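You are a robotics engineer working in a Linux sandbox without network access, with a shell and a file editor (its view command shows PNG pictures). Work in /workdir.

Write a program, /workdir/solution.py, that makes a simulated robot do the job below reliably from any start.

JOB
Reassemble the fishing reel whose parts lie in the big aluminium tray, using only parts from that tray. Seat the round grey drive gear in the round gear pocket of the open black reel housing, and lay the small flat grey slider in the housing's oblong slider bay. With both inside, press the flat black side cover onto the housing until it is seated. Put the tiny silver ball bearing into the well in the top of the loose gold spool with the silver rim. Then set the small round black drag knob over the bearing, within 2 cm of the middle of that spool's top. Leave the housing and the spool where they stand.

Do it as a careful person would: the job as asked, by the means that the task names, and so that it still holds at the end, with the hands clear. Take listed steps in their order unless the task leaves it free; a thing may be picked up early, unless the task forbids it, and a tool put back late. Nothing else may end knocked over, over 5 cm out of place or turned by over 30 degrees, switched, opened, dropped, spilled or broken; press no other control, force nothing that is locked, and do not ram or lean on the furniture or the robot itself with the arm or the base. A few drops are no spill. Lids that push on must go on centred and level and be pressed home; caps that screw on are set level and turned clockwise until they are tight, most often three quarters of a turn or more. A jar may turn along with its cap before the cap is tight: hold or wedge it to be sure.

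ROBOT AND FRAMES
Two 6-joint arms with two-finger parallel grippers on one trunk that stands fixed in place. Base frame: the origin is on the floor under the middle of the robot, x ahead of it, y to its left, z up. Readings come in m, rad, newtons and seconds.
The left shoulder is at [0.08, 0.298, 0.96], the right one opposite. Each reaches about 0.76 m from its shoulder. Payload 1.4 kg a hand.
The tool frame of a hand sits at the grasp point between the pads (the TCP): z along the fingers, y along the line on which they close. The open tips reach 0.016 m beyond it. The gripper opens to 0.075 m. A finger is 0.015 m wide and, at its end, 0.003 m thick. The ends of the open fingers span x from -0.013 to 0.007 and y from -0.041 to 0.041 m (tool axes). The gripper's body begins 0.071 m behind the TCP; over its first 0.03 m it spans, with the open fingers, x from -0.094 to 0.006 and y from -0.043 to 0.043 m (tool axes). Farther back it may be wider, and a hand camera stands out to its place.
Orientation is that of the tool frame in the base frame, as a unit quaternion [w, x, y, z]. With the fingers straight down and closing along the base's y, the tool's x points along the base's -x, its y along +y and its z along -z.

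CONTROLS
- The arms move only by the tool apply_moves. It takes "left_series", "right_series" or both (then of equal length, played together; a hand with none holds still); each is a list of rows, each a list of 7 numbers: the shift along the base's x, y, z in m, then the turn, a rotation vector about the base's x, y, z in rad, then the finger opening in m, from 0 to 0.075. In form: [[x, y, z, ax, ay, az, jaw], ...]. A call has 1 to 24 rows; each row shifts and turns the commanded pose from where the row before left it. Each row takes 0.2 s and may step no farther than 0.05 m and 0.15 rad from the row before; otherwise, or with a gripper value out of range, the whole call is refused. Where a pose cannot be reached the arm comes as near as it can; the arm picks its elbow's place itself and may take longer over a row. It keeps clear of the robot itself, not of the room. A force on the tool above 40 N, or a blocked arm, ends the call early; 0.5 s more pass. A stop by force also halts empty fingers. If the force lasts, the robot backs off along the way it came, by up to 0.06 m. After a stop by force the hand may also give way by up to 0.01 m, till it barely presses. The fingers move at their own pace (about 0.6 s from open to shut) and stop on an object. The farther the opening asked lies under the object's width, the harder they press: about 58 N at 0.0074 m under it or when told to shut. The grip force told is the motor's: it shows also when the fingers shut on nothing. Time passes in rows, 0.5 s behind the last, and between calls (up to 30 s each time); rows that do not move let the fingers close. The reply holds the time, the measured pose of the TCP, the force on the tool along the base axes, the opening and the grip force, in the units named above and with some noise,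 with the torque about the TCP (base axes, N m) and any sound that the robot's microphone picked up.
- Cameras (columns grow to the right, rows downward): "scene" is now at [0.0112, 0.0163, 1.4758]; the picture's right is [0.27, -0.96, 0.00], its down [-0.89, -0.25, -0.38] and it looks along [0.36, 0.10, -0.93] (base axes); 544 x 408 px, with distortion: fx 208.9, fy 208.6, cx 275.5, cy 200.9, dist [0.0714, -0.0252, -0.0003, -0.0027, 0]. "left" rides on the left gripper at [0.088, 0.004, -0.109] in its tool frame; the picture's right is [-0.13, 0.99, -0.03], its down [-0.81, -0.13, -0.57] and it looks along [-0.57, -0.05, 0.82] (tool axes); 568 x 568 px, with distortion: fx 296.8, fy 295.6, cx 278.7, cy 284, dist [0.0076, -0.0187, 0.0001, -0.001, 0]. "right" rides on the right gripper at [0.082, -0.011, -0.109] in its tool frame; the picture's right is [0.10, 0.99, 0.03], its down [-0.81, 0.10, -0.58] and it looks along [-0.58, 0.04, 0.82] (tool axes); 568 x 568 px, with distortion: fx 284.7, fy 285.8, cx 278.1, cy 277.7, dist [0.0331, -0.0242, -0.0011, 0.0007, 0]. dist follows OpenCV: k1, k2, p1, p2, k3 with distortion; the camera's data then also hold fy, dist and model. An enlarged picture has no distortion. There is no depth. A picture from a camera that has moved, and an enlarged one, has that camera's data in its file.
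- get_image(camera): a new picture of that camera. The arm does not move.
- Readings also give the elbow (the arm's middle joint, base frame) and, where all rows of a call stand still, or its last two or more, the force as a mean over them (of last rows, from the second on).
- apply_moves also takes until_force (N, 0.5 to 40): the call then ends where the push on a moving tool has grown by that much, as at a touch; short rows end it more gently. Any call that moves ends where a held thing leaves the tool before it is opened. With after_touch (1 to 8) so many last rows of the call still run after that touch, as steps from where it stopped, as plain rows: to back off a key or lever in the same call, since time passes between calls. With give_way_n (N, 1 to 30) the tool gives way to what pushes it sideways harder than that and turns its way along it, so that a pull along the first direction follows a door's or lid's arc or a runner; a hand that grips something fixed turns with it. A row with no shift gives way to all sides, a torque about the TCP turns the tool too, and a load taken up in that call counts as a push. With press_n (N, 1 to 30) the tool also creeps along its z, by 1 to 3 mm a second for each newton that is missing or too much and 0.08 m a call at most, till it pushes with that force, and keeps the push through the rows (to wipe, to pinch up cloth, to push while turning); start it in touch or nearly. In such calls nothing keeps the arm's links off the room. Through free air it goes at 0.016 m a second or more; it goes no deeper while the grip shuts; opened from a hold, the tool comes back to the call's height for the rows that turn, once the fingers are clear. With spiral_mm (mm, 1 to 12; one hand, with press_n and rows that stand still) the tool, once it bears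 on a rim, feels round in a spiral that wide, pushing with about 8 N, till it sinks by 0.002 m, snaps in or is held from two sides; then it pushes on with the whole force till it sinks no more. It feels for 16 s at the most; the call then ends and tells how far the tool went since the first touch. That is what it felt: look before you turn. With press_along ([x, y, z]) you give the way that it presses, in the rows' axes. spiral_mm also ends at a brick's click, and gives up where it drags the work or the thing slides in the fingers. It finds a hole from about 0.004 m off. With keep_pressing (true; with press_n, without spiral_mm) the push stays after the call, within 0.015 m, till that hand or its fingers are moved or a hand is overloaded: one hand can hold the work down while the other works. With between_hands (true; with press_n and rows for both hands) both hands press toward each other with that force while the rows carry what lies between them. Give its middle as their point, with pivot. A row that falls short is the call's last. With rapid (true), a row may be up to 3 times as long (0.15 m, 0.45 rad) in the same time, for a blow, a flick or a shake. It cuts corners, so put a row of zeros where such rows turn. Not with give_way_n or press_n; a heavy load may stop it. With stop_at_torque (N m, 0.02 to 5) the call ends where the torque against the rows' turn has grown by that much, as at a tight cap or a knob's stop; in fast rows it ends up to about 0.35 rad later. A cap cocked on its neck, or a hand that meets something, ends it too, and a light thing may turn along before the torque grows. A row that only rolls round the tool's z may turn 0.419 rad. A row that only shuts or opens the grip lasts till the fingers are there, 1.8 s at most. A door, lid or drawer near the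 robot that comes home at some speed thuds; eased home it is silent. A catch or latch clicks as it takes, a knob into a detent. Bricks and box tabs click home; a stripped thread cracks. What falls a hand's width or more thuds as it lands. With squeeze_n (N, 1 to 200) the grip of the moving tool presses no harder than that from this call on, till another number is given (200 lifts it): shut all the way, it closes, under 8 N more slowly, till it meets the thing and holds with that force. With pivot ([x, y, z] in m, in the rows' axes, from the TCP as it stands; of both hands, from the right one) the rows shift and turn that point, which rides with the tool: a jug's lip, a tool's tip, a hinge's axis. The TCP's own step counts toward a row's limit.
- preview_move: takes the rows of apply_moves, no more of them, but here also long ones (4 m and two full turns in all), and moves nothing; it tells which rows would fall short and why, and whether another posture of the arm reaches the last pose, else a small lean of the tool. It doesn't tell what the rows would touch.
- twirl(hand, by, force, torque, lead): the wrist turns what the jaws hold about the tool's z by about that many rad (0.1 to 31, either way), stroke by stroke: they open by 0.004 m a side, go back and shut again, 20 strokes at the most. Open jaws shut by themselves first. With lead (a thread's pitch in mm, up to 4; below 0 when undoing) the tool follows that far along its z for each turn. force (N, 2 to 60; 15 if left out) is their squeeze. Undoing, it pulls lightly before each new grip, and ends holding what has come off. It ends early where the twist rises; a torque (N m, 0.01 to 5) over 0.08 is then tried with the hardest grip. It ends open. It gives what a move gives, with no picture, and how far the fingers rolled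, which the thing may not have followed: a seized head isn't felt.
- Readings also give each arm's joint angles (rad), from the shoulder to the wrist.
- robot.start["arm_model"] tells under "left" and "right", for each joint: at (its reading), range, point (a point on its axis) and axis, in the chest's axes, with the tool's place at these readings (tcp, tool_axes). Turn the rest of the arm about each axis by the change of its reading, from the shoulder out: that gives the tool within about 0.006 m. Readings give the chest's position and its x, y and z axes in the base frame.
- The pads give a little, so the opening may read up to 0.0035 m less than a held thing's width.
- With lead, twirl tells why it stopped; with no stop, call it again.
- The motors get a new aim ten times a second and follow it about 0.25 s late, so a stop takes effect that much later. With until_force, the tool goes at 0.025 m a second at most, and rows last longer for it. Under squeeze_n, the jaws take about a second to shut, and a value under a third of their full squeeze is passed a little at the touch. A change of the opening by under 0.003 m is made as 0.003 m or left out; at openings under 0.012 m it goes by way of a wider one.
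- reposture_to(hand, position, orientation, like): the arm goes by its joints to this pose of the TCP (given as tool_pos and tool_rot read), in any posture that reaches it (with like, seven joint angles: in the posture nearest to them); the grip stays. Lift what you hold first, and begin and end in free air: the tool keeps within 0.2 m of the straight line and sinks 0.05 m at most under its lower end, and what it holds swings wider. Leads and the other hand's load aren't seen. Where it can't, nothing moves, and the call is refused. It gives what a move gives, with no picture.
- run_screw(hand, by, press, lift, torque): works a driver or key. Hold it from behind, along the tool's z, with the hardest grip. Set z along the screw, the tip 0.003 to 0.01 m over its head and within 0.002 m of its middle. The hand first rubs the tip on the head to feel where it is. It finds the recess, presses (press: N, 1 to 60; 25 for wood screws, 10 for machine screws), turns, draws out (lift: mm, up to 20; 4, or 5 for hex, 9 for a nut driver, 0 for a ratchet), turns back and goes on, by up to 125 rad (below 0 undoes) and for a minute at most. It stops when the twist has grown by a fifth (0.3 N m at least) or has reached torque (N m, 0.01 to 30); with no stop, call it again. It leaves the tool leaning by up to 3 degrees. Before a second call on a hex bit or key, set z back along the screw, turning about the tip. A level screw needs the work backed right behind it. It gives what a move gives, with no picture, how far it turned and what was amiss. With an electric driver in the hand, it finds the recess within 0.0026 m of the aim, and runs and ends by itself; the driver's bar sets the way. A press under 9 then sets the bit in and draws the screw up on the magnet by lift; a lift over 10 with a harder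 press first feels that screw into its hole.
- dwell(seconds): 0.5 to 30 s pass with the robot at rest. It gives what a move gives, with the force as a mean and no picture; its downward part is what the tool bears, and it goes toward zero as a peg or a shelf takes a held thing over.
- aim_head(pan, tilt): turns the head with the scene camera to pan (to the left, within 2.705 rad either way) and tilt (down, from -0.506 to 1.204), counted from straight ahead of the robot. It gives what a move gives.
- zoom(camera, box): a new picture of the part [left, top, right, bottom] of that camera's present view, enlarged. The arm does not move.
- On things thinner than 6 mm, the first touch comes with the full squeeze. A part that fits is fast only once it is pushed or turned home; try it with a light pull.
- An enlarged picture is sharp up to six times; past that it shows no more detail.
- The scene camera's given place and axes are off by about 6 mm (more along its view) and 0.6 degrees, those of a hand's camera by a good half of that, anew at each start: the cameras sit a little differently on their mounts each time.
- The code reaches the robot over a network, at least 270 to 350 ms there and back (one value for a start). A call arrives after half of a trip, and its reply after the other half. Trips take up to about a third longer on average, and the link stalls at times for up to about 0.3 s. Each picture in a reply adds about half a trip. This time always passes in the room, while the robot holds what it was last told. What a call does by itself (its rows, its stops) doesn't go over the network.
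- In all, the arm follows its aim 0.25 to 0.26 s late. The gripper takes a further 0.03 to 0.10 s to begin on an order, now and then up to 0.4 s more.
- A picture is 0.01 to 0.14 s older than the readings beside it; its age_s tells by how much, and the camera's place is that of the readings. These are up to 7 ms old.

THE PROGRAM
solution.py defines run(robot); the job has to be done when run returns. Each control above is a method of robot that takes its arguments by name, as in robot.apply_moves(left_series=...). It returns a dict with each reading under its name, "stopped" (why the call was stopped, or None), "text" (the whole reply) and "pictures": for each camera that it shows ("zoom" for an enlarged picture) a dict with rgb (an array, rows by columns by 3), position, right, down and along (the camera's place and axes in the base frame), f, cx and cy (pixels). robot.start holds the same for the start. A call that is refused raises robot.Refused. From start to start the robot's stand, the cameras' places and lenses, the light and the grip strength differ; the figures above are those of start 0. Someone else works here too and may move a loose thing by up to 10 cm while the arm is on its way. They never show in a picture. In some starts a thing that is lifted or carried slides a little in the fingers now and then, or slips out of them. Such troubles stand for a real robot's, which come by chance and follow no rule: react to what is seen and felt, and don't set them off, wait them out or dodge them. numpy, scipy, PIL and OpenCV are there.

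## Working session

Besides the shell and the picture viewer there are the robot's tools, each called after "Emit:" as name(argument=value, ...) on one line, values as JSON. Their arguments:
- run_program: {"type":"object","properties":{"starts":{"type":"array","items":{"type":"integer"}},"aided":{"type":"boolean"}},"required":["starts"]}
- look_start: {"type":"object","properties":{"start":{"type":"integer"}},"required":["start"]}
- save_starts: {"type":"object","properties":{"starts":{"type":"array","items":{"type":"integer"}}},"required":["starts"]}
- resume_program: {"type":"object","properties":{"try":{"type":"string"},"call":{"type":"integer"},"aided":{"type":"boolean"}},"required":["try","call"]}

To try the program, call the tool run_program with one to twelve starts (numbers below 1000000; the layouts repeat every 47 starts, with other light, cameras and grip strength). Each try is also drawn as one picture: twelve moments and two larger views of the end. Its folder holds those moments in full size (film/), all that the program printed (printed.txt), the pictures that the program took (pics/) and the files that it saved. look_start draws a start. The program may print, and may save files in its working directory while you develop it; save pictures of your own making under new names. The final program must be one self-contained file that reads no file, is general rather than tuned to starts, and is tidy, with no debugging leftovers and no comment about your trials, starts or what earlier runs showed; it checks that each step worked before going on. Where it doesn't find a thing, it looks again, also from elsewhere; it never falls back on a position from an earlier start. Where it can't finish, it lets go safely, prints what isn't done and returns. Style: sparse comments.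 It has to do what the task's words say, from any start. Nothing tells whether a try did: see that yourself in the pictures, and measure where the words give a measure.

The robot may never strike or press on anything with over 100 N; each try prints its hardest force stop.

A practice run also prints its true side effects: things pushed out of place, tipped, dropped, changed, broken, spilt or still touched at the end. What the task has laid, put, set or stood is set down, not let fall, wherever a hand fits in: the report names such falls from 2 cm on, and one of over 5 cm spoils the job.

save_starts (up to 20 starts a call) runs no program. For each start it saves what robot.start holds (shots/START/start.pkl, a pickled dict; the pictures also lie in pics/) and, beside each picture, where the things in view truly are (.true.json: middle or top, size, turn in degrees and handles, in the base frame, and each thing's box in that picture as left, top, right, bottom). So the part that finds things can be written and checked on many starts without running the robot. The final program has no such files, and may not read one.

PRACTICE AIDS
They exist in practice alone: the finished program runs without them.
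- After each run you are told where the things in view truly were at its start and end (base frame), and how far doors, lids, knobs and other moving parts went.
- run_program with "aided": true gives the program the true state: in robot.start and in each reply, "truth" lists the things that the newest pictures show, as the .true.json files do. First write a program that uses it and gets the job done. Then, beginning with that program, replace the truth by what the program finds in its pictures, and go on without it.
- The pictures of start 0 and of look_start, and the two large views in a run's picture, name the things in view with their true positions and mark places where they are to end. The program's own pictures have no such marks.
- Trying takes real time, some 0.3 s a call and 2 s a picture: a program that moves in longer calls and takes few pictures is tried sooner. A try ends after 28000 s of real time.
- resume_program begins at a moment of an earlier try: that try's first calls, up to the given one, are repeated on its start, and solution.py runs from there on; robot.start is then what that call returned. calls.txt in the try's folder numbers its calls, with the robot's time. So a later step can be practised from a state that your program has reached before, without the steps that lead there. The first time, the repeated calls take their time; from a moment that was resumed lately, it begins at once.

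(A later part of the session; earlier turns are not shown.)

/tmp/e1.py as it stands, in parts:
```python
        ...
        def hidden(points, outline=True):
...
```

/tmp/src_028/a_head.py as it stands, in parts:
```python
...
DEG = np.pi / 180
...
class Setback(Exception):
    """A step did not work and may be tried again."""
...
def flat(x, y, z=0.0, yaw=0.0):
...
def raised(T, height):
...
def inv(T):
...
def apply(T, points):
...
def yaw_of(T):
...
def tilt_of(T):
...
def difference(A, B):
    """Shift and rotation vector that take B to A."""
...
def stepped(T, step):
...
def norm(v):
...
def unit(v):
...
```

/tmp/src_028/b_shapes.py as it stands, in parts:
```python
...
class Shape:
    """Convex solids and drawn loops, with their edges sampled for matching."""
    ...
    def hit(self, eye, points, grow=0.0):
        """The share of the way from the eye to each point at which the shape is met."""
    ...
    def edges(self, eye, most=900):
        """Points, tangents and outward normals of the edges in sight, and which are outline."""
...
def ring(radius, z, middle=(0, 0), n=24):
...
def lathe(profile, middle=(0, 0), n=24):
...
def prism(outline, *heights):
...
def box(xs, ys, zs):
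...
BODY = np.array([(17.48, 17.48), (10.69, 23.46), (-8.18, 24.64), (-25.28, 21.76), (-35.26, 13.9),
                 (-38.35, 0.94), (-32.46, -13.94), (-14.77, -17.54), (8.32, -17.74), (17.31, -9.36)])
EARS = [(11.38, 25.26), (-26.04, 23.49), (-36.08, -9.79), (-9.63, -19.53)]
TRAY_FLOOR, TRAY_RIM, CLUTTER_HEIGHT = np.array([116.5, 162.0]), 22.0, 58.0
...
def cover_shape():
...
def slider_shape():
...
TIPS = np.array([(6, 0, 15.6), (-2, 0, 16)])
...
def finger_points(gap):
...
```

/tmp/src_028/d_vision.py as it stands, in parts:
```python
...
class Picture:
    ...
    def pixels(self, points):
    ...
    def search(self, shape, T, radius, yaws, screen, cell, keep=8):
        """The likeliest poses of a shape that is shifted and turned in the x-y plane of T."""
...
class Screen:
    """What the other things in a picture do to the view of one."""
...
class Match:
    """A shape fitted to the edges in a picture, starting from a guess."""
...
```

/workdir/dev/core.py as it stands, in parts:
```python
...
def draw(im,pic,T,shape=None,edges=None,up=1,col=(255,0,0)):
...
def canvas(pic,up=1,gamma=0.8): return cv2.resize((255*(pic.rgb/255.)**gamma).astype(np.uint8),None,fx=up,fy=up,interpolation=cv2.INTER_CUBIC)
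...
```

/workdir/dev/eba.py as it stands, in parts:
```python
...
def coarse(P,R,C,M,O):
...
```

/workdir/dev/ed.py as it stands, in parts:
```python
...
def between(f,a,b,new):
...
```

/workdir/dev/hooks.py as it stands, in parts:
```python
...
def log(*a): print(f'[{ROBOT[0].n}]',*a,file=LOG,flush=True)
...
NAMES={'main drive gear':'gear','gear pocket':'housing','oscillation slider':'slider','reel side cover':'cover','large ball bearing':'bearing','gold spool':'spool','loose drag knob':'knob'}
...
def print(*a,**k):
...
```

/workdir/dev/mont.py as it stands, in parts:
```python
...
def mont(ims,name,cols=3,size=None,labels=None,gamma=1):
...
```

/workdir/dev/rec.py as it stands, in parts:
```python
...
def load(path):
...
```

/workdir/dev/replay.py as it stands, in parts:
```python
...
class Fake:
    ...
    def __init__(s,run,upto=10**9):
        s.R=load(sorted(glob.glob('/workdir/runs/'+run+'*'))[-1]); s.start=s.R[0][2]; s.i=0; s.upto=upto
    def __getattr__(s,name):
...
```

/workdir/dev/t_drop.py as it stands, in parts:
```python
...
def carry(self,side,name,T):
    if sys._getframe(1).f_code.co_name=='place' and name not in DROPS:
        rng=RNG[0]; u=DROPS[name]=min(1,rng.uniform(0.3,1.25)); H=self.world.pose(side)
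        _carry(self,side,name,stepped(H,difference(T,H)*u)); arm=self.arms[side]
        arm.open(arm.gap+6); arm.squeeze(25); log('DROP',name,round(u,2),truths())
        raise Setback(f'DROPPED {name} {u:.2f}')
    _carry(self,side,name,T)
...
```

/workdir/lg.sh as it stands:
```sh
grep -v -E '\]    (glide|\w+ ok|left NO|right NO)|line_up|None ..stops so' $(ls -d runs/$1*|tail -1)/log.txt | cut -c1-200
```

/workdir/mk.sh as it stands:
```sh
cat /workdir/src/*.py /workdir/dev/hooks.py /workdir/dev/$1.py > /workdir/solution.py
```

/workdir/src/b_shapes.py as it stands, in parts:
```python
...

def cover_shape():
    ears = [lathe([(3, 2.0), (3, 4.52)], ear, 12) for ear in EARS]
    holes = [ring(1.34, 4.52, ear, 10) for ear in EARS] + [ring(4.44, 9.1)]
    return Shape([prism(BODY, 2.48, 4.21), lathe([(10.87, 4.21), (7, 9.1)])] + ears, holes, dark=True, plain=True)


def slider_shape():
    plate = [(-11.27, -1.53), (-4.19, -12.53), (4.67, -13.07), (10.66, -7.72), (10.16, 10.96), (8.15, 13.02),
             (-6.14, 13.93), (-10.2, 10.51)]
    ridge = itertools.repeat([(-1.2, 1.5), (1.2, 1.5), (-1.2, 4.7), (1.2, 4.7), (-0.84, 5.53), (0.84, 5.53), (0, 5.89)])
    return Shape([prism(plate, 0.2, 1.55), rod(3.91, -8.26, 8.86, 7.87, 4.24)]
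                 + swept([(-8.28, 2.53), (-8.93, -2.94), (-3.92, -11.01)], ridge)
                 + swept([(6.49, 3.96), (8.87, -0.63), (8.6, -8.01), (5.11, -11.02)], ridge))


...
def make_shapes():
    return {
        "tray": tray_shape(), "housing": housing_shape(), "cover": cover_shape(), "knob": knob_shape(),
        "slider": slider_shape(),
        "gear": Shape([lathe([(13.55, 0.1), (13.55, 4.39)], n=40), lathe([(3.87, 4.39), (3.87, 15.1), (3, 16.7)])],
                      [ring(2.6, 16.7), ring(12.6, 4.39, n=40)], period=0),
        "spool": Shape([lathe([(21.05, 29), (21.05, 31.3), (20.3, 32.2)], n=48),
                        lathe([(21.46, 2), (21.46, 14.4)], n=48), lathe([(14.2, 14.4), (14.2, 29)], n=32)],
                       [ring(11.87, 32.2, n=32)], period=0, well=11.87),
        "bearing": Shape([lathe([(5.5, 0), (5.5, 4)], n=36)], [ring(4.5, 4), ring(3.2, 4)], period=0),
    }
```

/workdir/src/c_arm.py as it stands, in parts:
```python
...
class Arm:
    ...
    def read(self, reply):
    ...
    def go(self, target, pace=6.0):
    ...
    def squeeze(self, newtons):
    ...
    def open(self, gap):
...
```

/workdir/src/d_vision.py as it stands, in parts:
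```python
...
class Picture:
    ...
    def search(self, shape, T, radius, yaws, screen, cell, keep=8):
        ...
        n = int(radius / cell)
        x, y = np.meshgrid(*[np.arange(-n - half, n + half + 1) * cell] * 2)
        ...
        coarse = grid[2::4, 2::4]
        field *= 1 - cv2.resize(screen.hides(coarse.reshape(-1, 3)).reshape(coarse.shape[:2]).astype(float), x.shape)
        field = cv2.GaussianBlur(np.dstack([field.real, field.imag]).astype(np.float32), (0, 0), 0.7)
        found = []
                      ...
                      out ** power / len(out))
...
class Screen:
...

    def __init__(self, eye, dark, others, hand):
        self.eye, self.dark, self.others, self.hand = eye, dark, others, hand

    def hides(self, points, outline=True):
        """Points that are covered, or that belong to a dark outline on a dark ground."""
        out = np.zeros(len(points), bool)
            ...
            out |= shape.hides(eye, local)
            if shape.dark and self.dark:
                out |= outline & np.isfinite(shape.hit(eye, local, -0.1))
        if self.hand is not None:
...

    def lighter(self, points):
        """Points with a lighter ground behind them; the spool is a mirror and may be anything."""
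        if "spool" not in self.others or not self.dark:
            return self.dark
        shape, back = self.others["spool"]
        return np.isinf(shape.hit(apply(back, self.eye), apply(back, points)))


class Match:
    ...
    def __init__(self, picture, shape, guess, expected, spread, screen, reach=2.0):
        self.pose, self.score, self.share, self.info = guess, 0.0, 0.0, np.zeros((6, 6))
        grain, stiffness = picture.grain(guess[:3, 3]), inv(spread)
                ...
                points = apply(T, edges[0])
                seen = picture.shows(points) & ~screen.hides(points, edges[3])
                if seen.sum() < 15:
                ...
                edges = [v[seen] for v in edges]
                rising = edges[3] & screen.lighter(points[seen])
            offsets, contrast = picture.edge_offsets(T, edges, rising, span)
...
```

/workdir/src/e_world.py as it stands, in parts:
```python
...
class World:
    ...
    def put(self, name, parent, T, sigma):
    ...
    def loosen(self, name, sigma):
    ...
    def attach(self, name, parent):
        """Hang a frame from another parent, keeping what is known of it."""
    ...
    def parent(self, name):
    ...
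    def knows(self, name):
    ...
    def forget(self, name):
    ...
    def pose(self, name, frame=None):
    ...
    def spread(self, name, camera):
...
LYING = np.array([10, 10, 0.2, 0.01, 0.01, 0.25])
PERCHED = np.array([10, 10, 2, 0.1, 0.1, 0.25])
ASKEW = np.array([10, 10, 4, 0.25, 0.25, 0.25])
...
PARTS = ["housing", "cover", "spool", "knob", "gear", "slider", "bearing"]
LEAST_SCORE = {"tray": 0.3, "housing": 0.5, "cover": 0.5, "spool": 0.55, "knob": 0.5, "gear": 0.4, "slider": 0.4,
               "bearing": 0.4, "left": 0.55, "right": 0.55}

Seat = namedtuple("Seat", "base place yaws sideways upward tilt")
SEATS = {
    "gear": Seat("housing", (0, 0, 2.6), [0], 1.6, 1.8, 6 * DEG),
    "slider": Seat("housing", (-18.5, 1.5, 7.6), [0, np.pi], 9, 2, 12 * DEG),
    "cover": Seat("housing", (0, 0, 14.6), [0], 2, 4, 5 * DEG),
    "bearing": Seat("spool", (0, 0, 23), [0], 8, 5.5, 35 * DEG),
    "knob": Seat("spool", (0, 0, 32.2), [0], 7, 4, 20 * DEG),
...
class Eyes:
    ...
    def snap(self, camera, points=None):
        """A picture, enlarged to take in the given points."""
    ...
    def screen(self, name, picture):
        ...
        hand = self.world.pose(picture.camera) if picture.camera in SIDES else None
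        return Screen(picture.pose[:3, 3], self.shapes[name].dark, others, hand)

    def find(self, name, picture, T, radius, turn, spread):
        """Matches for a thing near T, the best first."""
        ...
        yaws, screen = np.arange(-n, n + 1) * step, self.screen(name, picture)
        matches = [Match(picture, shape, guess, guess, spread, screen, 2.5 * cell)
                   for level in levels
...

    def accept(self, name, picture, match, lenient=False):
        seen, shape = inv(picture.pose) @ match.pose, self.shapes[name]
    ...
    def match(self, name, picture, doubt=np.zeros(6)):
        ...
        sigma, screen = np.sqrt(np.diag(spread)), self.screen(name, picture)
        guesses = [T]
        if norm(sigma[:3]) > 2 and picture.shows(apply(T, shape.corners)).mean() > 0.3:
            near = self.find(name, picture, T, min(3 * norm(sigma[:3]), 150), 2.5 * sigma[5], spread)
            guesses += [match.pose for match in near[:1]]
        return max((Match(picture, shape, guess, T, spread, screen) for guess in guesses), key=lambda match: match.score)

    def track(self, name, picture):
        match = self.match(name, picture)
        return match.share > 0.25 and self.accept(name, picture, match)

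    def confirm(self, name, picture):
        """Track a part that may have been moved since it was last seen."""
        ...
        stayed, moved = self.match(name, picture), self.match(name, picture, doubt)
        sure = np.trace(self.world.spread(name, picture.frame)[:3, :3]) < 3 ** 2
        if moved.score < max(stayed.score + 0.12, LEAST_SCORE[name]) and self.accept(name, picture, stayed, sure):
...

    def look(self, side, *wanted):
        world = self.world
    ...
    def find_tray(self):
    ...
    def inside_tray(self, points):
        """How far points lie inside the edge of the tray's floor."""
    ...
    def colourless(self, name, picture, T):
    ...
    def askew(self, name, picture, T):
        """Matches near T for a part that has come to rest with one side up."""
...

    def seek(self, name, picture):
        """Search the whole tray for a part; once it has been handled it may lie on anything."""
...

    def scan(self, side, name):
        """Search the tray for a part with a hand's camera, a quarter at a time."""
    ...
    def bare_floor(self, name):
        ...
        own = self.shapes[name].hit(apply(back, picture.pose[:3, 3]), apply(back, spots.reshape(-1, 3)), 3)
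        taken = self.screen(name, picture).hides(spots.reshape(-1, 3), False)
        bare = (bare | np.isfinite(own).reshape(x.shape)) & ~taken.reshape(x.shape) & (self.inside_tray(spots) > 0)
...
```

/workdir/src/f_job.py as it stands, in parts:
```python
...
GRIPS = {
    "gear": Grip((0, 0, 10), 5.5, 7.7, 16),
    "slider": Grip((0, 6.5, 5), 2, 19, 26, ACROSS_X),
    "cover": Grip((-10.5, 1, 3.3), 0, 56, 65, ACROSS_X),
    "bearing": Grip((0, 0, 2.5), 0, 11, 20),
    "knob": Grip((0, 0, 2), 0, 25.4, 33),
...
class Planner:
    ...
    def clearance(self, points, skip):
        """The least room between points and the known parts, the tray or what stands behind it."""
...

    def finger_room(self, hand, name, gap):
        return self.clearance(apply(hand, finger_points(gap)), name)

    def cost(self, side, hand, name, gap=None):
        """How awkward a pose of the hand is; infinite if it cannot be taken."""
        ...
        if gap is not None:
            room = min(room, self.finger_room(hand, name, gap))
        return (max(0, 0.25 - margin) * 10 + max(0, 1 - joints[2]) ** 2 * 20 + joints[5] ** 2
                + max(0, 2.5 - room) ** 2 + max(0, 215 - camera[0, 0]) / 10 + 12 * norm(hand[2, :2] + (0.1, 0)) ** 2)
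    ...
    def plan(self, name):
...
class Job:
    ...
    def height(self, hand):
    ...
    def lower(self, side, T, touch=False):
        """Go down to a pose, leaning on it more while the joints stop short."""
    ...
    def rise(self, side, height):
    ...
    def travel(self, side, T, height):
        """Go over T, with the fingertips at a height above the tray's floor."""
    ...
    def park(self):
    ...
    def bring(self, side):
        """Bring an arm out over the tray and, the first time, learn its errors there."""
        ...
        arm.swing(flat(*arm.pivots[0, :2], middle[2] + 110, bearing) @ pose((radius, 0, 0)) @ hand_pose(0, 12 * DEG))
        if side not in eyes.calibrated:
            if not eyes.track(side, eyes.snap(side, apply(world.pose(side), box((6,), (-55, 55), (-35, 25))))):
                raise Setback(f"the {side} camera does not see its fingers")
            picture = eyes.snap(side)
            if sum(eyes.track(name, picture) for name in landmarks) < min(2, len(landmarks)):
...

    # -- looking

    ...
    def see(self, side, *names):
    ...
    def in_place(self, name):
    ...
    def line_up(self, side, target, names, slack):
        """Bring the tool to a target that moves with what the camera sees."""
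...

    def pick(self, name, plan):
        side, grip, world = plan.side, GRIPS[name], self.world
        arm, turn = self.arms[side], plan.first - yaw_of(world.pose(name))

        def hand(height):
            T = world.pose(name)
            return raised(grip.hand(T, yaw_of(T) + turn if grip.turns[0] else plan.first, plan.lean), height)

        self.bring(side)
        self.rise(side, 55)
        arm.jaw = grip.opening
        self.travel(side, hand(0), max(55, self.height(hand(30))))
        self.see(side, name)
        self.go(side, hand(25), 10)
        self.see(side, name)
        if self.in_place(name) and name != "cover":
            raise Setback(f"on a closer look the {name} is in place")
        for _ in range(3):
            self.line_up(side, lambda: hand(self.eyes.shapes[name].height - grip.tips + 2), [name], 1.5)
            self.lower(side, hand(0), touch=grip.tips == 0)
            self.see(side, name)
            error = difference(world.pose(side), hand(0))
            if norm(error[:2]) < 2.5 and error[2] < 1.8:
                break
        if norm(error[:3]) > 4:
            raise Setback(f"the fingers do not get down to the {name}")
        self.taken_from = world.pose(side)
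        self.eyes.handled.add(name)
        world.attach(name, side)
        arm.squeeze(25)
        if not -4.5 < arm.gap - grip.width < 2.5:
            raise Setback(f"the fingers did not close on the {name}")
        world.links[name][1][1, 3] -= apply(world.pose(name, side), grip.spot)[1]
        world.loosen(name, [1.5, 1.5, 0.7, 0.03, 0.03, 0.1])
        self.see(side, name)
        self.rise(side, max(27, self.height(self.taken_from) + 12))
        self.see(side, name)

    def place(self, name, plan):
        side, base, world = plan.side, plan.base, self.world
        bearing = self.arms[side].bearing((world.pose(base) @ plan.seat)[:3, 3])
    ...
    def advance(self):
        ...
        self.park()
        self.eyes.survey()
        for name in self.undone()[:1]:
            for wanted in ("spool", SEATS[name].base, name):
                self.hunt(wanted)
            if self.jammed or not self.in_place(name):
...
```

View /workdir/m.png

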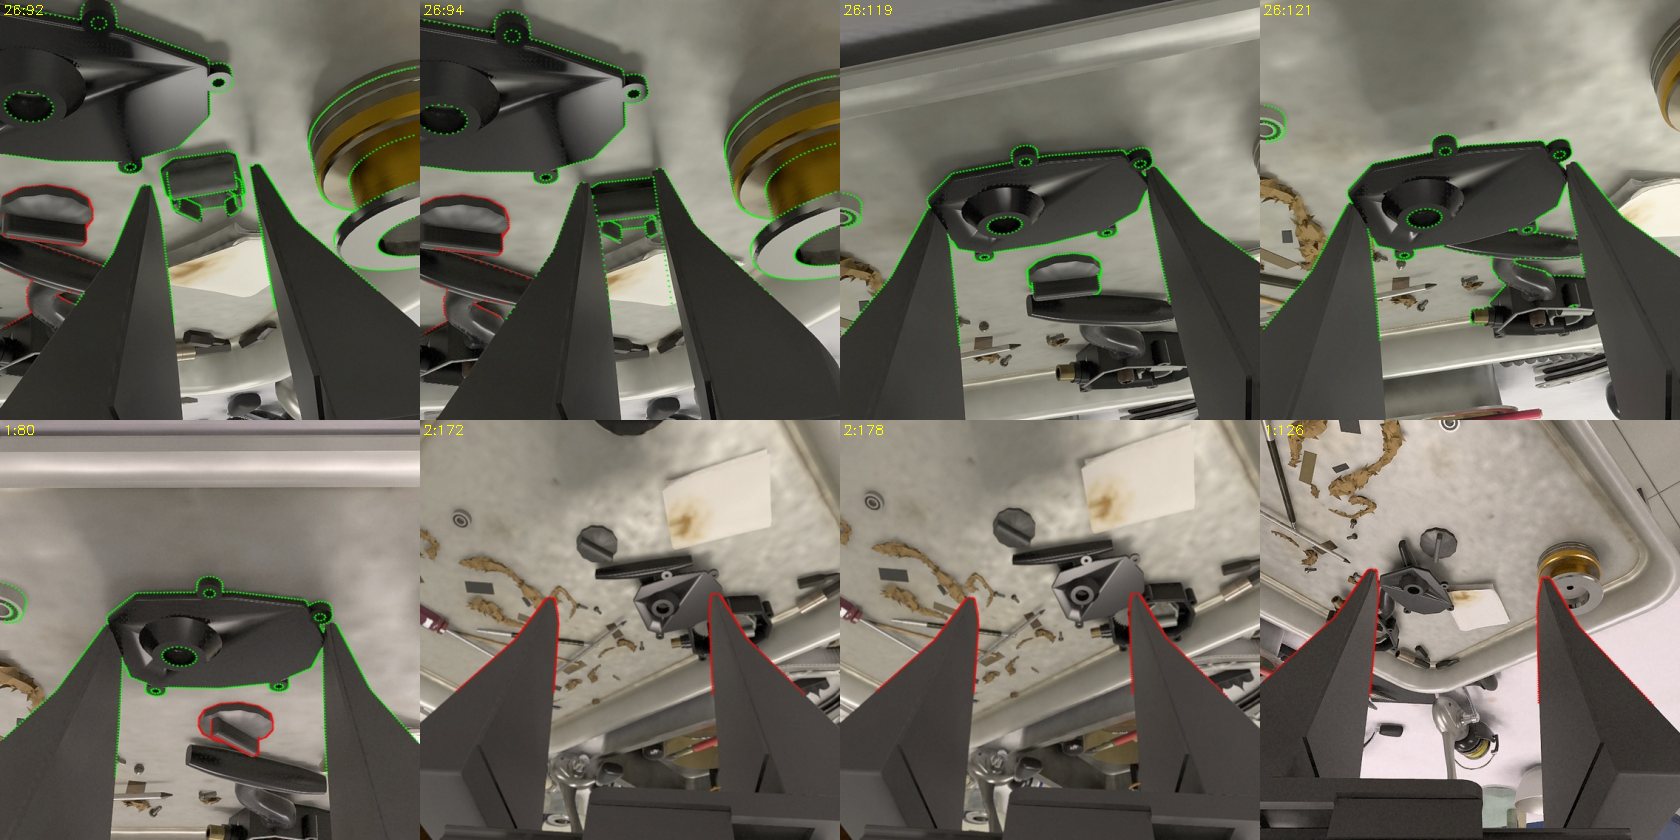

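```bash
cd /workdir && python3 - <<'E'
from dev.ed import *
between('e','    def seek(self','    def scan(','''    def plausible(self, name, picture, match):
        """Whether a match is in the tray, has the right colour, and is neither another part nor inside one."""
        world, middle = self.world, apply(match.pose, (0, 0, 0.3))
        others = [other for other in PARTS if other != name and world.parent(other) == "floor"]
        ray = unit(middle - picture.pose[:3, 3])
        for other in others:
            above, local = apply(inv(world.pose(other)), [middle + (0, 0, 100), middle])
            if self.shapes[other].hit(above, local[None])[0] < 1 and local[2] < 1.5:
                return False
            if other in PARTS[3:] and name in PARTS[3:] and norm(np.cross(ray, world.pose(other)[:3, 3] - middle)) < 7:
                return False
        return (match.share > 0.5 and self.inside_tray(middle) > 0
                and (name == "spool" or self.colourless(name, picture, match.pose)))

    def seek(self, name, picture):
        """Search the whole tray for a part; once it has been handled it may lie on anything."""
        world = self.world
        world.forget(name)
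        picture.pose = world.pose(picture.frame)
        areas = [Area("floor", flat(*world.pose("tray")[:2, 3]), 175, LYING, 0)]
        if name in self.handled:
            home = SEATS[name]
            areas.append(Area("tray", flat(0, 0, 10), 175, PERCHED, 0.1))
            areas += [Area(home.base, raised(pose(home.place), up), 25, PERCHED, up / 200)
                      for up in (0, 5, 10) if world.knows(home.base)]
        doubt = np.diag(world.spread("tray", picture.frame))
        found = [(match, area) for area in areas for match in self.find(
            name, picture, world.pose(area.parent) @ area.pose, area.radius, np.pi, np.diag(area.sigma ** 2 + doubt))]

        def ranked():
            return sorted(found, key=lambda item: item[1].handicap - item[0].score)

        if name in self.handled:
            found += [(match, Area("tray", None, None, ASKEW, 0.13))
                      for rough, _ in ranked()[:4] for match in self.askew(name, picture, rough.pose)]
        for match, area in ranked():
            if match.score - area.handicap > 0.45 and self.plausible(name, picture, match):
                T = inv(world.pose(area.parent)) @ match.pose
                T = flat(*T[:2, 3], 0, yaw_of(T)) if area.parent == "floor" else T
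                world.put(name, area.parent, T, area.sigma * (5, 5, 1, 1, 1, 1))
                if self.accept(name, picture, match):
                    return True
                world.forget(name)
        return False

    def survey(self):
        world = self.world
        if not world.knows("tray"):
            self.find_tray()
        corners = box(*np.outer(TRAY_FLOOR + 6, (-1, 1)), (0, 25))
        picture = self.overview = self.snap("scene", apply(world.pose("tray"), corners))
        lost = [name for name in self.handled if world.knows(SEATS[name].base) and not world.knows(name)]
        for name in sorted(PARTS, key=lambda name: name not in lost):
            if world.knows(name) and (self.match(name, picture).share < 0.4 or self.confirm(name, picture)):
                continue
            if world.knows(world.parent(name)):
                self.seek(name, picture)

''')
sub('e','''Seat = namedtuple(''','''Area = namedtuple("Area", "parent pose radius sigma handicap")
Seat = namedtuple(''')
sub('e','''np.trace(self.world.spread(name, picture.frame)[:3, :3]) < 3 ** 2''','''np.linalg.eigvalsh(self.world.spread(name, picture.frame)[:3, :3])[1] < 2 ** 2''')
E
cat > dev/late.py <<'E'
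"""python3 dev/late.py RUN... : seeks each dropped part in the next scene picture"""
import sys,re,os; sys.path.insert(0,'/workdir')
from dev.core import *
from replay import Fake
N={v:k for k,v in NAMES.items()}; ims=[]; labels=[]
for d in sorted(x for a in sys.argv[1:] for x in glob.glob('/workdir/runs/'+a)):
    f=Fake(os.path.basename(d)); f.R=load(d); f.start=f.R[0][2]; j=Job(f); e=j.eyes; w=j.world; j.park(); e.survey()
    L=open(d+'/log.txt').read(); picks=[(int(a),b) for a,b in re.findall(r'\[(\d+)\] pick (\w+)',L)]
    drops=[int(a) for a in re.findall(r'\[(\d+)\] PRINT Setback: (?:DROPPED|.*left the tool)',L)]
    scenes=[i for i,r in enumerate(f.R) if r[0]=='zoom' and r[1]['camera']=='scene' and i>8 and f.R[i-1][0]!='get_image']
    for a,n in zip([0]+scenes,scenes):
        if a>drops[-1]: break
        for i,name in picks:
            if a<=i<n: e.handled.add(name); w.forget(name); last=name
        f.i=n-1; t=time.time(); e.survey(); p=e.overview; name=last
        if not any(a<x<n for x in drops): continue
        tr={x['name']:x for r in f.R[:n+6] for x in r[2].get('truth',[])}; H=tr['gear pocket']; H=flat(*(np.array(H['top'])*1000-(0,0,2.6)),H['yaw']*DEG); x=tr[N[name]]
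        print(d[14:],n,name,f't={time.time()-t:.0f}','true',apply(inv(H),np.array(x['centre'])*1000).round(),x['tilt'],end=' | '); im=canvas(p,2)
        if w.knows(name) and w.knows('housing'):
            T=w.pose(name,'housing'); c=e.shapes[name].corners; print(w.parent(name),apply(T,(c.min(0)+c.max(0))/2).round(),round(tilt_of(T)/DEG),f'{e.match(name,p).score:.2f}',j.in_place(name),end=' '); draw(im,p,w.pose(name),e.shapes[name],up=2)
        print([x for x in PARTS if not w.knows(x)],flush=True)
        u=np.clip((p.pixels(apply(w.pose('housing')@inv(H),np.array(x['centre'])*1000))*2).astype(int),130,9999); ims.append(im[u[1]-130:u[1]+130,u[0]-130:u[0]+130]); labels.append(d[23:]+f':{n}')
mont(ims,'/workdir/m.png',6,260,labels)
E
OMP_NUM_THREADS=1 python3 dev/late.py '029_start[012]' > /tmp/a.txt 2>&1 & OMP_NUM_THREADS=1 python3 dev/late.py '029_start[34]' '02[89]_start26' ; wait; cat /tmp/a.txt;  sh lg.sh 029_start3 | awk -F'[][]' '$2>=274 && $2<=308' | sed -E 's/ +/ /g'| cut -c1-150
```

```text
028_start26 128 cover t=13 true [ 56. -91.  11.] 19 | tray [ 57. -95.  15.] 15 0.91 False []
029_start26 43 gear t=7 true [30. 38.  9.] 125 | housing [-25.  20.  16.] 2 0.49 False []
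029_start3 34 gear t=8 true [ 3. 23. 26.] 0 | housing [ 2. 25. 22.] 1 0.65 False []
029_start3 115 slider t=9 true [ 32. -78.   5.] 0 | floor [ 32. -79.   4.] 0 0.61 False []
029_start3 169 cover t=11 true [-10.   2.  21.] 0 | housing [-10.   3.  20.] 0 0.89 True []
029_start3 343 bearing t=15 true [  81. -142.    3.] 0 | floor [  80. -144.    2.] 0 0.67 False ['gear', 'slider']
029_start3 406 knob t=17 true [  24. -151.   38.] 0 | spool [  23. -151.   37.] 5 0.72 False ['gear', 'slider']
029_start4 34 gear t=7 true [ 0.  0. 11.] 0 | housing [ 0. -0. 11.] 0 0.73 True []
029_start4 96 slider t=9 true [-9. 12. 15.] 46 | ['slider']
029_start0 41 gear t=7 true [137.  87.   9.] 0 | floor [137.  88.   8.] 0 0.68 False []
029_start0 109 slider t=9 true [-3. 11. 23.] 7 | housing [-3. 12. 21.] 8 0.67 False []
029_start0 161 cover t=11 true [-9.  5. 22.] 1 | housing [-10.   6.  21.] 1 0.73 False []
029_start0 316 bearing t=15 true [  45. -154.    2.] 0 | floor [  47. -155.    2.] 0 0.67 False ['gear', 'slider']
029_start1 36 gear t=8 true [-1.  1. 12.] 0 | housing [-1.  0. 11.] 3 0.89 True []
029_start1 65 slider t=9 true [-19.   3.  12.] 0 | housing [-19.   2.  12.] 2 0.54 True []
029_start1 87 cover t=13 true [  76. -131.    5.] 0 | floor [  77. -133.    5.] 0 0.81 False []
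029_start1 113 cover t=12 true [ 24. -58.  15.] 4 | tray [ 24. -59.  15.] 4 0.74 False []
029_start2 37 gear t=8 true [49. 30. 13.] 18 | tray [50. 29. 13.] 18 0.74 False []
029_start2 97 slider t=9 true [ 2. 15. 23.] 6 | housing [-2. 20. 12.] 4 0.59 False []
029_start2 149 cover t=13 true [ 19. -34.  18.] 8 | ['cover']
[274] S spot in tool [ 2.5 0.4 67.7] tips 54.2 gap 20.2
[276] S spot in tool [-6.8 -1.1 32.4] tips 18.7 gap 20.2
[283] S spot in tool [-1.1 -0.9 17.5] tips 4.0 gap 20.2
[290] S spot in tool [ 0.1 -0. 17.8] tips 4.3 gap 20.2
[293] S spot in tool [ 2.1 -0.6 19.5] tips 6.1 gap 20.2
[295] S spot in tool [-1.4 -0.2 14.4] tips 0.8 gap 20.2
[299] S spot in tool [ 3. -0.2 18.7] tips 5.4 gap 20.2
[301] S spot in tool [-1.8 -0.3 14.4] tips 0.8 gap 20.2
[306] S spot in tool [ 0.8 0.1 18.7] tips 5.2 gap 20.2
[308] S spot in tool [-2.8 0.3 14.5] tips 0.9 gap 20.2
[308] PRINT Setback: the fingers do not get down to the bearing.
[308] let_go t=1299
```

```bash
cd /workdir && grep -E '^\[(29[1-9]|30[0-8])\] +glide' runs/029_start3/log.txt | cut -c1-100; cat > /tmp/t.py <<'E'
import sys; sys.path.insert(0,'/workdir')
from dev.core import *
from replay import Fake
f=Fake('029_start2'); j=Job(f); e=j.eyes; w=j.world; j.park(); e.survey(); e.handled.add('cover'); w.forget('cover')
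f.i=148; p=e.snap('scene'); S=e.shapes['cover']
c=S.corners; T=w.pose('housing')@flat(19,-34,18,0.1)@pose(-(c.min(0)+c.max(0))/2)
ms=e.askew('cover',p,T); print([(round(m.score,2),round(m.share,2),round(tilt_of(m.pose)/DEG)) for m in ms]); m=max(ms,key=lambda m:m.score)
im=canvas(p,4); raw=im.copy(); draw(im,p,m.pose,edges=m.edges,up=4); u=(p.pixels(T[:3,3])*4).astype(int)
for x in e.find('cover',p,w.pose('tray')@flat(0,0,10),175,np.pi,np.diag(PERCHED**2)): print(round(x.score,2),round(x.share,2),apply(inv(w.pose('housing')),x.pose[:3,3]))
mont([a[u[1]-250:u[1]+200,u[0]-250:u[0]+200] for a in (raw,im)],'m.png',2,450,['',''])
E
python3 /tmp/t.py
```

```text
[291]    glide [ 1.2 -1.7  1.7] err [-2.1  2.9 -0.7] F [-2.2  2.7 -0.4] gap 20.2
[292]    glide [ 2.3 -2.8  0.7] err [0.3 0.4 0.1] F [ 3.1 -4.6 -0.2] gap 20.2
[294]    glide [-0.6 -1.  -6.1] err [-3.   2.9  0.4] F [-0.2 -0.2  3.6] gap 20.2
[296]    glide [ 2.3 -2.3  5.3] err [-0.8  2.8 -2.1] F [-1.2  0.3 -2.1] gap 20.2
[297]    glide [ 2.2 -1.7  2.1] err [-2.3  1.8 -1.6] F [-2.1  1.8  0.4] gap 20.2
[298]    glide [ 2.1 -2.   1.6] err [ 0.4 -0.9 -0.3] F [ 2.7 -2.4 -1. ] gap 20.2
[300]    glide [-1.8 -0.9 -5.4] err [-3.1  3.5  0.5] F [0.4 0.8 3. ] gap 20.2
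[302]    glide [ 2.  -3.2  5.3] err [-1.5  2.5 -1.5] F [-0.7  1.3 -0.7] gap 20.2
[303]    glide [ 1.5 -2.5  1.5] err [-0.5  2.  -0.8] F [-1.5  1.5 -0.9] gap 20.2
[304]    glide [ 0.6 -2.   0.8] err [-0.5  1.9 -0.4] F [-1.   2.5 -0.5] gap 20.2
[305]    glide [ 0.5 -1.9  0.4] err [-0.5  0.5 -0.5] F [ 2.1 -2.2 -1.4] gap 20.2
[307]    glide [ 2.5  0.1 -5.2] err [-3.9  3.8  0.6] F [-3.3  3.1  3.3] gap 20.2
[(np.float32(-0.02), np.float64(0.59), 20), (np.float32(-0.0), np.float64(0.59), 20), (np.float32(-0.03), np.float64(0.62), 20), (np.float32(-0.05), np.float64(0.64), 15), (np.float32(-0.07), np.float64(0.69), 22), (np.float32(-0.03), np.float64(0.6), 18)]
0.24 1.0 [ -56.15 -105.51   10.13]
0.22 1.0 [ -51.13 -112.32   10.27]
0.19 1.0 [-50.67 -97.52  10.18]
0.17 1.0 [ -41.97 -104.5    10.4 ]
0.16 1.0 [-61.22 -98.    10.49]
0.16 1.0 [ -54.4  -108.27   10.23]
0.11 1.0 [-119.65    5.83   10.53]
0.09 1.0 [ -62.94 -116.85   10.42]
```

View /workdir/m.png

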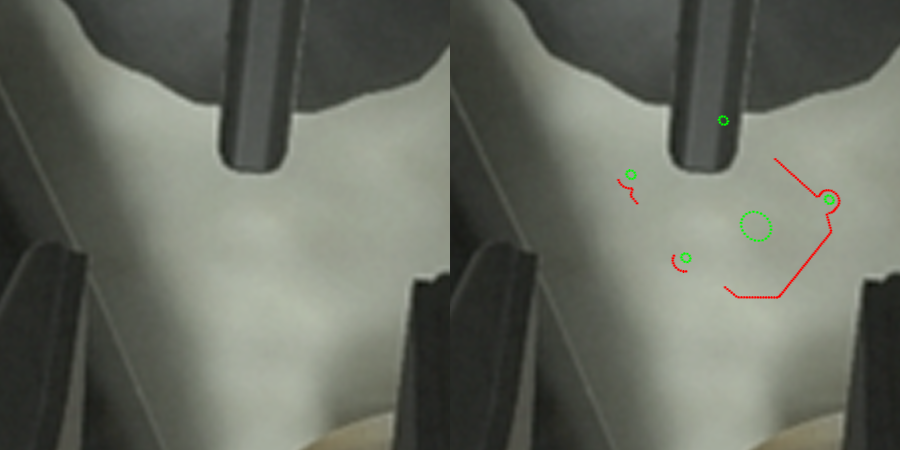

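```bash
cd /workdir && sed -i "s/sorted(glob.glob('\/workdir\/runs\/'+run+'\*'))\[-1\]/sorted(glob.glob('\/workdir\/runs\/'+run+'*'))[0]/" dev/replay.py && sed -i 's/|tail -1/|head -1/' lg.sh && python3 /tmp/t.py
```

```text
[(np.float32(0.17), np.float64(0.67), 28), (np.float32(0.06), np.float64(0.71), 19), (np.float32(0.11), np.float64(0.8), 18), (np.float32(0.14), np.float64(0.82), 15), (np.float32(0.16), np.float64(0.71), 18), (np.float32(0.14), np.float64(0.69), 22)]
0.22 1.0 [198.67 100.05  10.17]
0.14 1.0 [199.33 115.38   9.6 ]
0.13 1.0 [189.31  99.35  10.14]
0.1 1.0 [197.4  118.76   9.85]
0.1 1.0 [182.73 112.22   9.81]
0.1 1.0 [207.26 102.08   9.44]
0.09 1.0 [-93.85 -22.01  10.46]
0.05 1.0 [-93.11 -17.48  10.58]
```

View /workdir/m.png

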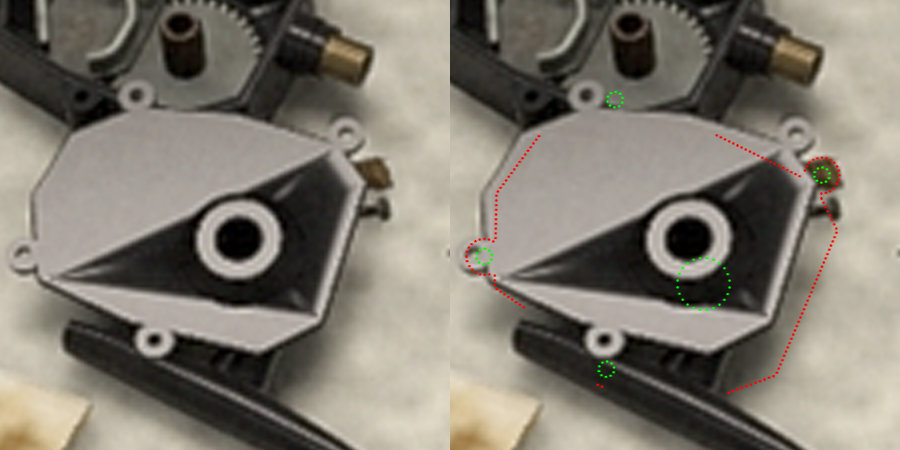

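```bash
cd /workdir && python3 - <<'E'
from dev.ed import *
between('b','def cover_shape','def slider_shape','''def cover_shape(glaring=False):
    ears = [lathe([(3, 2.0), (3, 4.52)], ear, 12) for ear in EARS]
    loops = [ring(1.34, 4.52, ear, 10) for ear in EARS] + [ring(4.44, 9.1)] + [ring(7, 9.1)] * glaring
    return Shape([prism(BODY, 2.48, 4.21), lathe([(10.87, 4.21), (7, 9.1)])] + ears, loops, dark=not glaring, plain=True)


''')
sub('b','''        "slider": slider_shape(),
''','''        "slider": slider_shape(), "glaring cover": cover_shape(glaring=True),
''')
between('d','    def __init__(self, eye, dark','        """Points that are covered','''    def __init__(self, eye, others, hand):
        self.eye, self.others, self.hand = eye, others, hand

    def hides(self, points, dark=False):
''')
sub('d','''            if shape.dark and self.dark:
                out |= outline & np.isfinite''','''            if shape.dark and np.any(dark):
                out |= dark & np.isfinite''')
sub('d','''        if "spool" not in self.others or not self.dark:
            return self.dark
''','''        if "spool" not in self.others:
            return True
''')
sub('d','''        field *= 1 - cv2.resize(screen.hides(coarse.reshape(-1, 3)).reshape(coarse.shape[:2]).astype(float), x.shape)
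''','''        hidden = screen.hides(coarse.reshape(-1, 3), shape.dark).reshape(coarse.shape[:2])
        field *= 1 - cv2.resize(hidden.astype(float), x.shape)
''')
sub('d','screen.hides(points, edges[3])','screen.hides(points, edges[3] & shape.dark)')
sub('d','rising = edges[3] & screen','rising = edges[3] & shape.dark & screen')
sub('d','''self.pose, self.score, self.share, self.info = guess, 0.0''','''self.shape, self.pose, self.score, self.share, self.info = shape, guess, 0.0''')
sub('e','Screen(picture.pose[:3, 3], self.shapes[name].dark, others, hand)','Screen(picture.pose[:3, 3], others, hand)')
sub('e','.hides(spots.reshape(-1, 3), False)','.hides(spots.reshape(-1, 3))')
between('e','        matches = [Match(picture, shape, guess, guess','    def accept','''        matches = []
        for look in filter(None, (shape, self.shapes.get("glaring " + name))):
            if all(match.score < LEAST_SCORE[name] for match in matches):
                fits = [Match(picture, look, guess, guess, spread, screen, 2.5 * cell) for level in levels
                        for guess in picture.search(look, T @ pose((0, 0, level)), radius, yaws, screen, cell)]
                matches += [match for match in fits if match.share > 0.25]
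        return sorted(matches, key=lambda match: -match.score)

''')
sub('e','''        guesses = [T]
''','''        guesses = [(shape, T)]
''')
sub('e','guesses += [match.pose for match in near[:1]]','guesses += [(match.shape, match.pose) for match in near[:1]]')
sub('e','Match(picture, shape, guess, T, spread, screen) for guess in guesses','Match(picture, *guess, T, spread, screen) for guess in guesses')
sub('e','PERCHED, up / 200)','PERCHED, 0.05 + up / 400)')
sub('e','''    def track(self, name, picture):
        match = self.match(name, picture)
        return match.share > 0.25 and self.accept(name, picture, match)''','''    def track(self, name, picture, lenient=False):
        match = self.match(name, picture)
        return match.share > 0.25 and self.accept(name, picture, match, lenient)''')
between('f','        if side not in eyes.calibrated:\n            if not eyes.track','    # -- looking','''        if side not in eyes.calibrated:
            eyes.calibrate(side, landmarks)

''')
sub('e','''    def look(self, side''','''    def calibrate(self, side, landmarks):
        fingers = apply(self.world.pose(side), box((6,), (-55, 55), (-35, 25)))
        if not self.track(side, self.snap(side, fingers), lenient=True):
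            raise Setback(f"the {side} camera does not see its fingers")
        self.world.loosen(side + " camera", [0.5, 0.5, 0.5, 0, 0, 0])
        picture = self.snap(side)
        if sum(self.track(name, picture) for name in landmarks) < min(2, len(landmarks)):
            raise Setback(f"the {side} camera does not see the parts")
        self.calibrated.add(side)

    def look(self, side''')
between('f','    def finger_room','    def cost','')
sub('f','''            room = min(room, self.finger_room(hand, name, gap))
''','''            sight = np.linspace(apply(hand, TIPS[0]), camera[0], 20)[1:10]
            room = min(room, self.clearance(apply(hand, finger_points(gap)), name), self.clearance(sight, name) / 2)
''')
between('f','    def pick(','    def place(','''    def pick(self, name, plan):
        side, grip, world, home = plan.side, GRIPS[name], self.world, SEATS[name]
        arm, turn = self.arms[side], plan.first - yaw_of(world.pose(name))
        on_base = norm(world.pose(name, home.base)[:2, 3] - home.place[:2]) < 15
        names = [home.base, name] if on_base else [name]
        low = 2 if on_base and name == "cover" else 0  # any lower, the pads would take the housing too

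        def hand(height):
            T = world.pose(name)
            return raised(grip.hand(T, yaw_of(T) + turn if grip.turns[0] else plan.first, plan.lean), height)

        self.bring(side)
        self.rise(side, 55)
        arm.jaw = grip.opening
        self.travel(side, hand(0), max(55, self.height(hand(30))))
        self.see(side, *names)
        self.go(side, hand(25), 10)
        self.see(side, *names)
        if self.in_place(name) and not self.jammed:
            raise Setback(f"on a closer look the {name} is in place")
        miss = np.zeros(6)
        for _ in range(4):
            self.line_up(side, lambda: hand(self.eyes.shapes[name].height - grip.tips + 2), names, 1.5)
            self.lower(side, stepped(hand(low), -miss), touch=grip.tips + low == 0)
            self.see(side, *names)
            error = difference(world.pose(side), hand(low))
            if norm(error[:2]) < 2.5 and error[2] < 1.8:
                break
            miss[:2] += np.clip(0.6 * error[:2], -2, 2)
        if norm(error[:3]) > 4:
            raise Setback(f"the fingers do not get down to the {name}")
        self.lift(side, name, names)

    def lift(self, side, name, names):
        arm, grip, world, base = self.arms[side], GRIPS[name], self.world, SEATS[name].base
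        self.taken_from, self.jammed = world.pose(side), False
        self.eyes.handled.add(name)
        world.attach(name, side)
        arm.squeeze(25)
        if not -4.5 < arm.gap - grip.width < 2.5:
            raise Setback(f"the fingers did not close on the {name}")
        world.links[name][1][1, 3] -= apply(world.pose(name, side), grip.spot)[1]
        world.loosen(name, [1.5, 1.5, 0.7, 0.03, 0.03, 0.1])
        self.see(side, *names)
        stood = world.pose(base, "tray")
        self.rise(side, max(27, self.height(self.taken_from) + 12))
        self.see(side, *names)
        if norm(difference(world.pose(base, "tray"), stood)) > 3:
            raise Setback(f"the {base} came along with the {name}")

''')
E
python3 dev/late.py '029_start2' '028_start26'; sh mk.sh t_drop; for s in 028_start11 028_start9; do python3 dev/replay.py $s 14; grep plan runs/replay/log.txt; done
```

```text
028_start26 128 cover t=18 true [ 56. -91.  11.] 19 | tray [ 57. -95.  15.] 15 0.91 False []
029_start2 37 gear t=8 true [49. 30. 13.] 18 | tray [50. 29. 13.] 18 0.74 False []
029_start2 97 slider t=9 true [ 2. 15. 23.] 6 | tray [-3. 22.  8.] 4 0.70 False []
029_start2 149 cover t=24 true [ 19. -34.  18.] 8 | tray [ 17. -33.  15.] 4 0.74 False []
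[8] plan gear t=12
[8]   plan 4.9 right housing [0. 0.] [28.   4.9 34.6]
[8] plan gear t=11
[8]   plan 5.0 left housing [0. 0.] [ 28.  -18.5 -34.6]
```

```bash
cd /workdir && python3 - <<'E'
from dev.ed import *
between('e','    def plausible(','    def seek(','''    def plausible(self, name, picture, match, leeway):
        """Whether a match is in the tray, has the right colour, and is neither another part nor inside one."""
        world, middle = self.world, match.pose[:3, 3]
        others = {other: (self.shapes[other], inv(world.pose(other)))
                  for other in PARTS if world.parent(other) == "floor"}
        buried = Screen(middle + (0, 0, 500), others, None).hides(apply(raised(match.pose, leeway), match.shape.points))
        ray = unit(middle - picture.pose[:3, 3])
        mistaken = any(norm(np.cross(ray, world.pose(other)[:3, 3] - middle)) < 7
                       for other in others if {name, other} <= set(PARTS[3:]))
        return (match.share > 0.5 and self.inside_tray(middle) > 0 and buried.mean() < 0.1 and not mistaken
                and (name == "spool" or self.colourless(name, picture, match.pose)))

''')
sub('e','self.plausible(name, picture, match):','self.plausible(name, picture, match, area.sigma[2]):')
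E
OMP_NUM_THREADS=1 python3 dev/late.py '029_start[012]' > /tmp/a.txt 2>&1 & OMP_NUM_THREADS=1 python3 dev/late.py '029_start[34]' '02[89]_start26' ; wait; cat /tmp/a.txt; sh mk.sh t_drop
```

```text
028_start26 128 cover t=20 true [ 56. -91.  11.] 19 | tray [ 57. -95.  15.] 15 0.91 False []
029_start26 43 gear t=7 true [30. 38.  9.] 125 | ['gear']
029_start3 34 gear t=8 true [ 3. 23. 26.] 0 | housing [ 2. 25. 22.] 1 0.65 False []
029_start3 115 slider t=9 true [ 32. -78.   5.] 0 | floor [ 32. -79.   4.] 0 0.61 False []
029_start3 169 cover t=20 true [-10.   2.  21.] 0 | housing [-10.   3.  20.] 0 0.89 True []
029_start3 343 bearing t=5 true [  81. -142.    3.] 0 | floor [  80. -144.    2.] 0 0.67 False []
029_start3 406 knob t=7 true [  24. -151.   38.] 0 | spool [  23. -151.   37.] 5 0.77 False []
029_start4 34 gear t=8 true [ 0.  0. 11.] 0 | housing [ 0. -0. 11.] 0 0.73 True []
029_start4 96 slider t=10 true [-9. 12. 15.] 46 | ['slider']
029_start0 41 gear t=7 true [137.  87.   9.] 0 | floor [137.  88.   8.] 0 0.68 False []
029_start0 109 slider t=9 true [-3. 11. 23.] 7 | housing [-3. 12. 21.] 8 0.67 False []
029_start0 161 cover t=21 true [-9.  5. 22.] 1 | housing [-8.  4. 25.] 1 0.74 False []
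029_start0 316 bearing t=5 true [  45. -154.    2.] 0 | floor [  46. -155.    2.] 0 0.70 False []
029_start1 36 gear t=7 true [-1.  1. 12.] 0 | housing [-1.  0. 11.] 3 0.89 True []
029_start1 65 slider t=9 true [-19.   3.  12.] 0 | tray [-21.   6.   7.] 9 0.62 False []
029_start1 87 cover t=19 true [  76. -131.    5.] 0 | floor [  76. -133.    5.] 0 0.81 False []
029_start1 113 cover t=21 true [ 24. -58.  15.] 4 | tray [ 24. -59.  15.] 4 0.74 False []
029_start2 37 gear t=9 true [49. 30. 13.] 18 | tray [50. 29. 13.] 18 0.74 False []
029_start2 97 slider t=10 true [ 2. 15. 23.] 6 | housing [-0. 17. 17.] 5 0.61 False []
029_start2 149 cover t=26 true [ 19. -34.  18.] 8 | tray [ 17. -33.  15.] 4 0.74 False []
```

```bash
cd /workdir && python3 - <<'E'
from dev.ed import *
sub('e','ASKEW, 0.13','ASKEW, 0.16')
sub('f','''        self.eyes.survey()
''','''        self.eyes.survey()
        for name in filter(self.in_place, SEATS):
            self.world.attach(name, SEATS[name].base)
''')
sub('dev/t_drop.py','uniform(0.3,1.25)','uniform(0.15,1.1)')
E
sh mk.sh t_drop; python3 dev/replay.py 028_start11 14; grep -c . runs/replay/log.txt
```

```text
20
```

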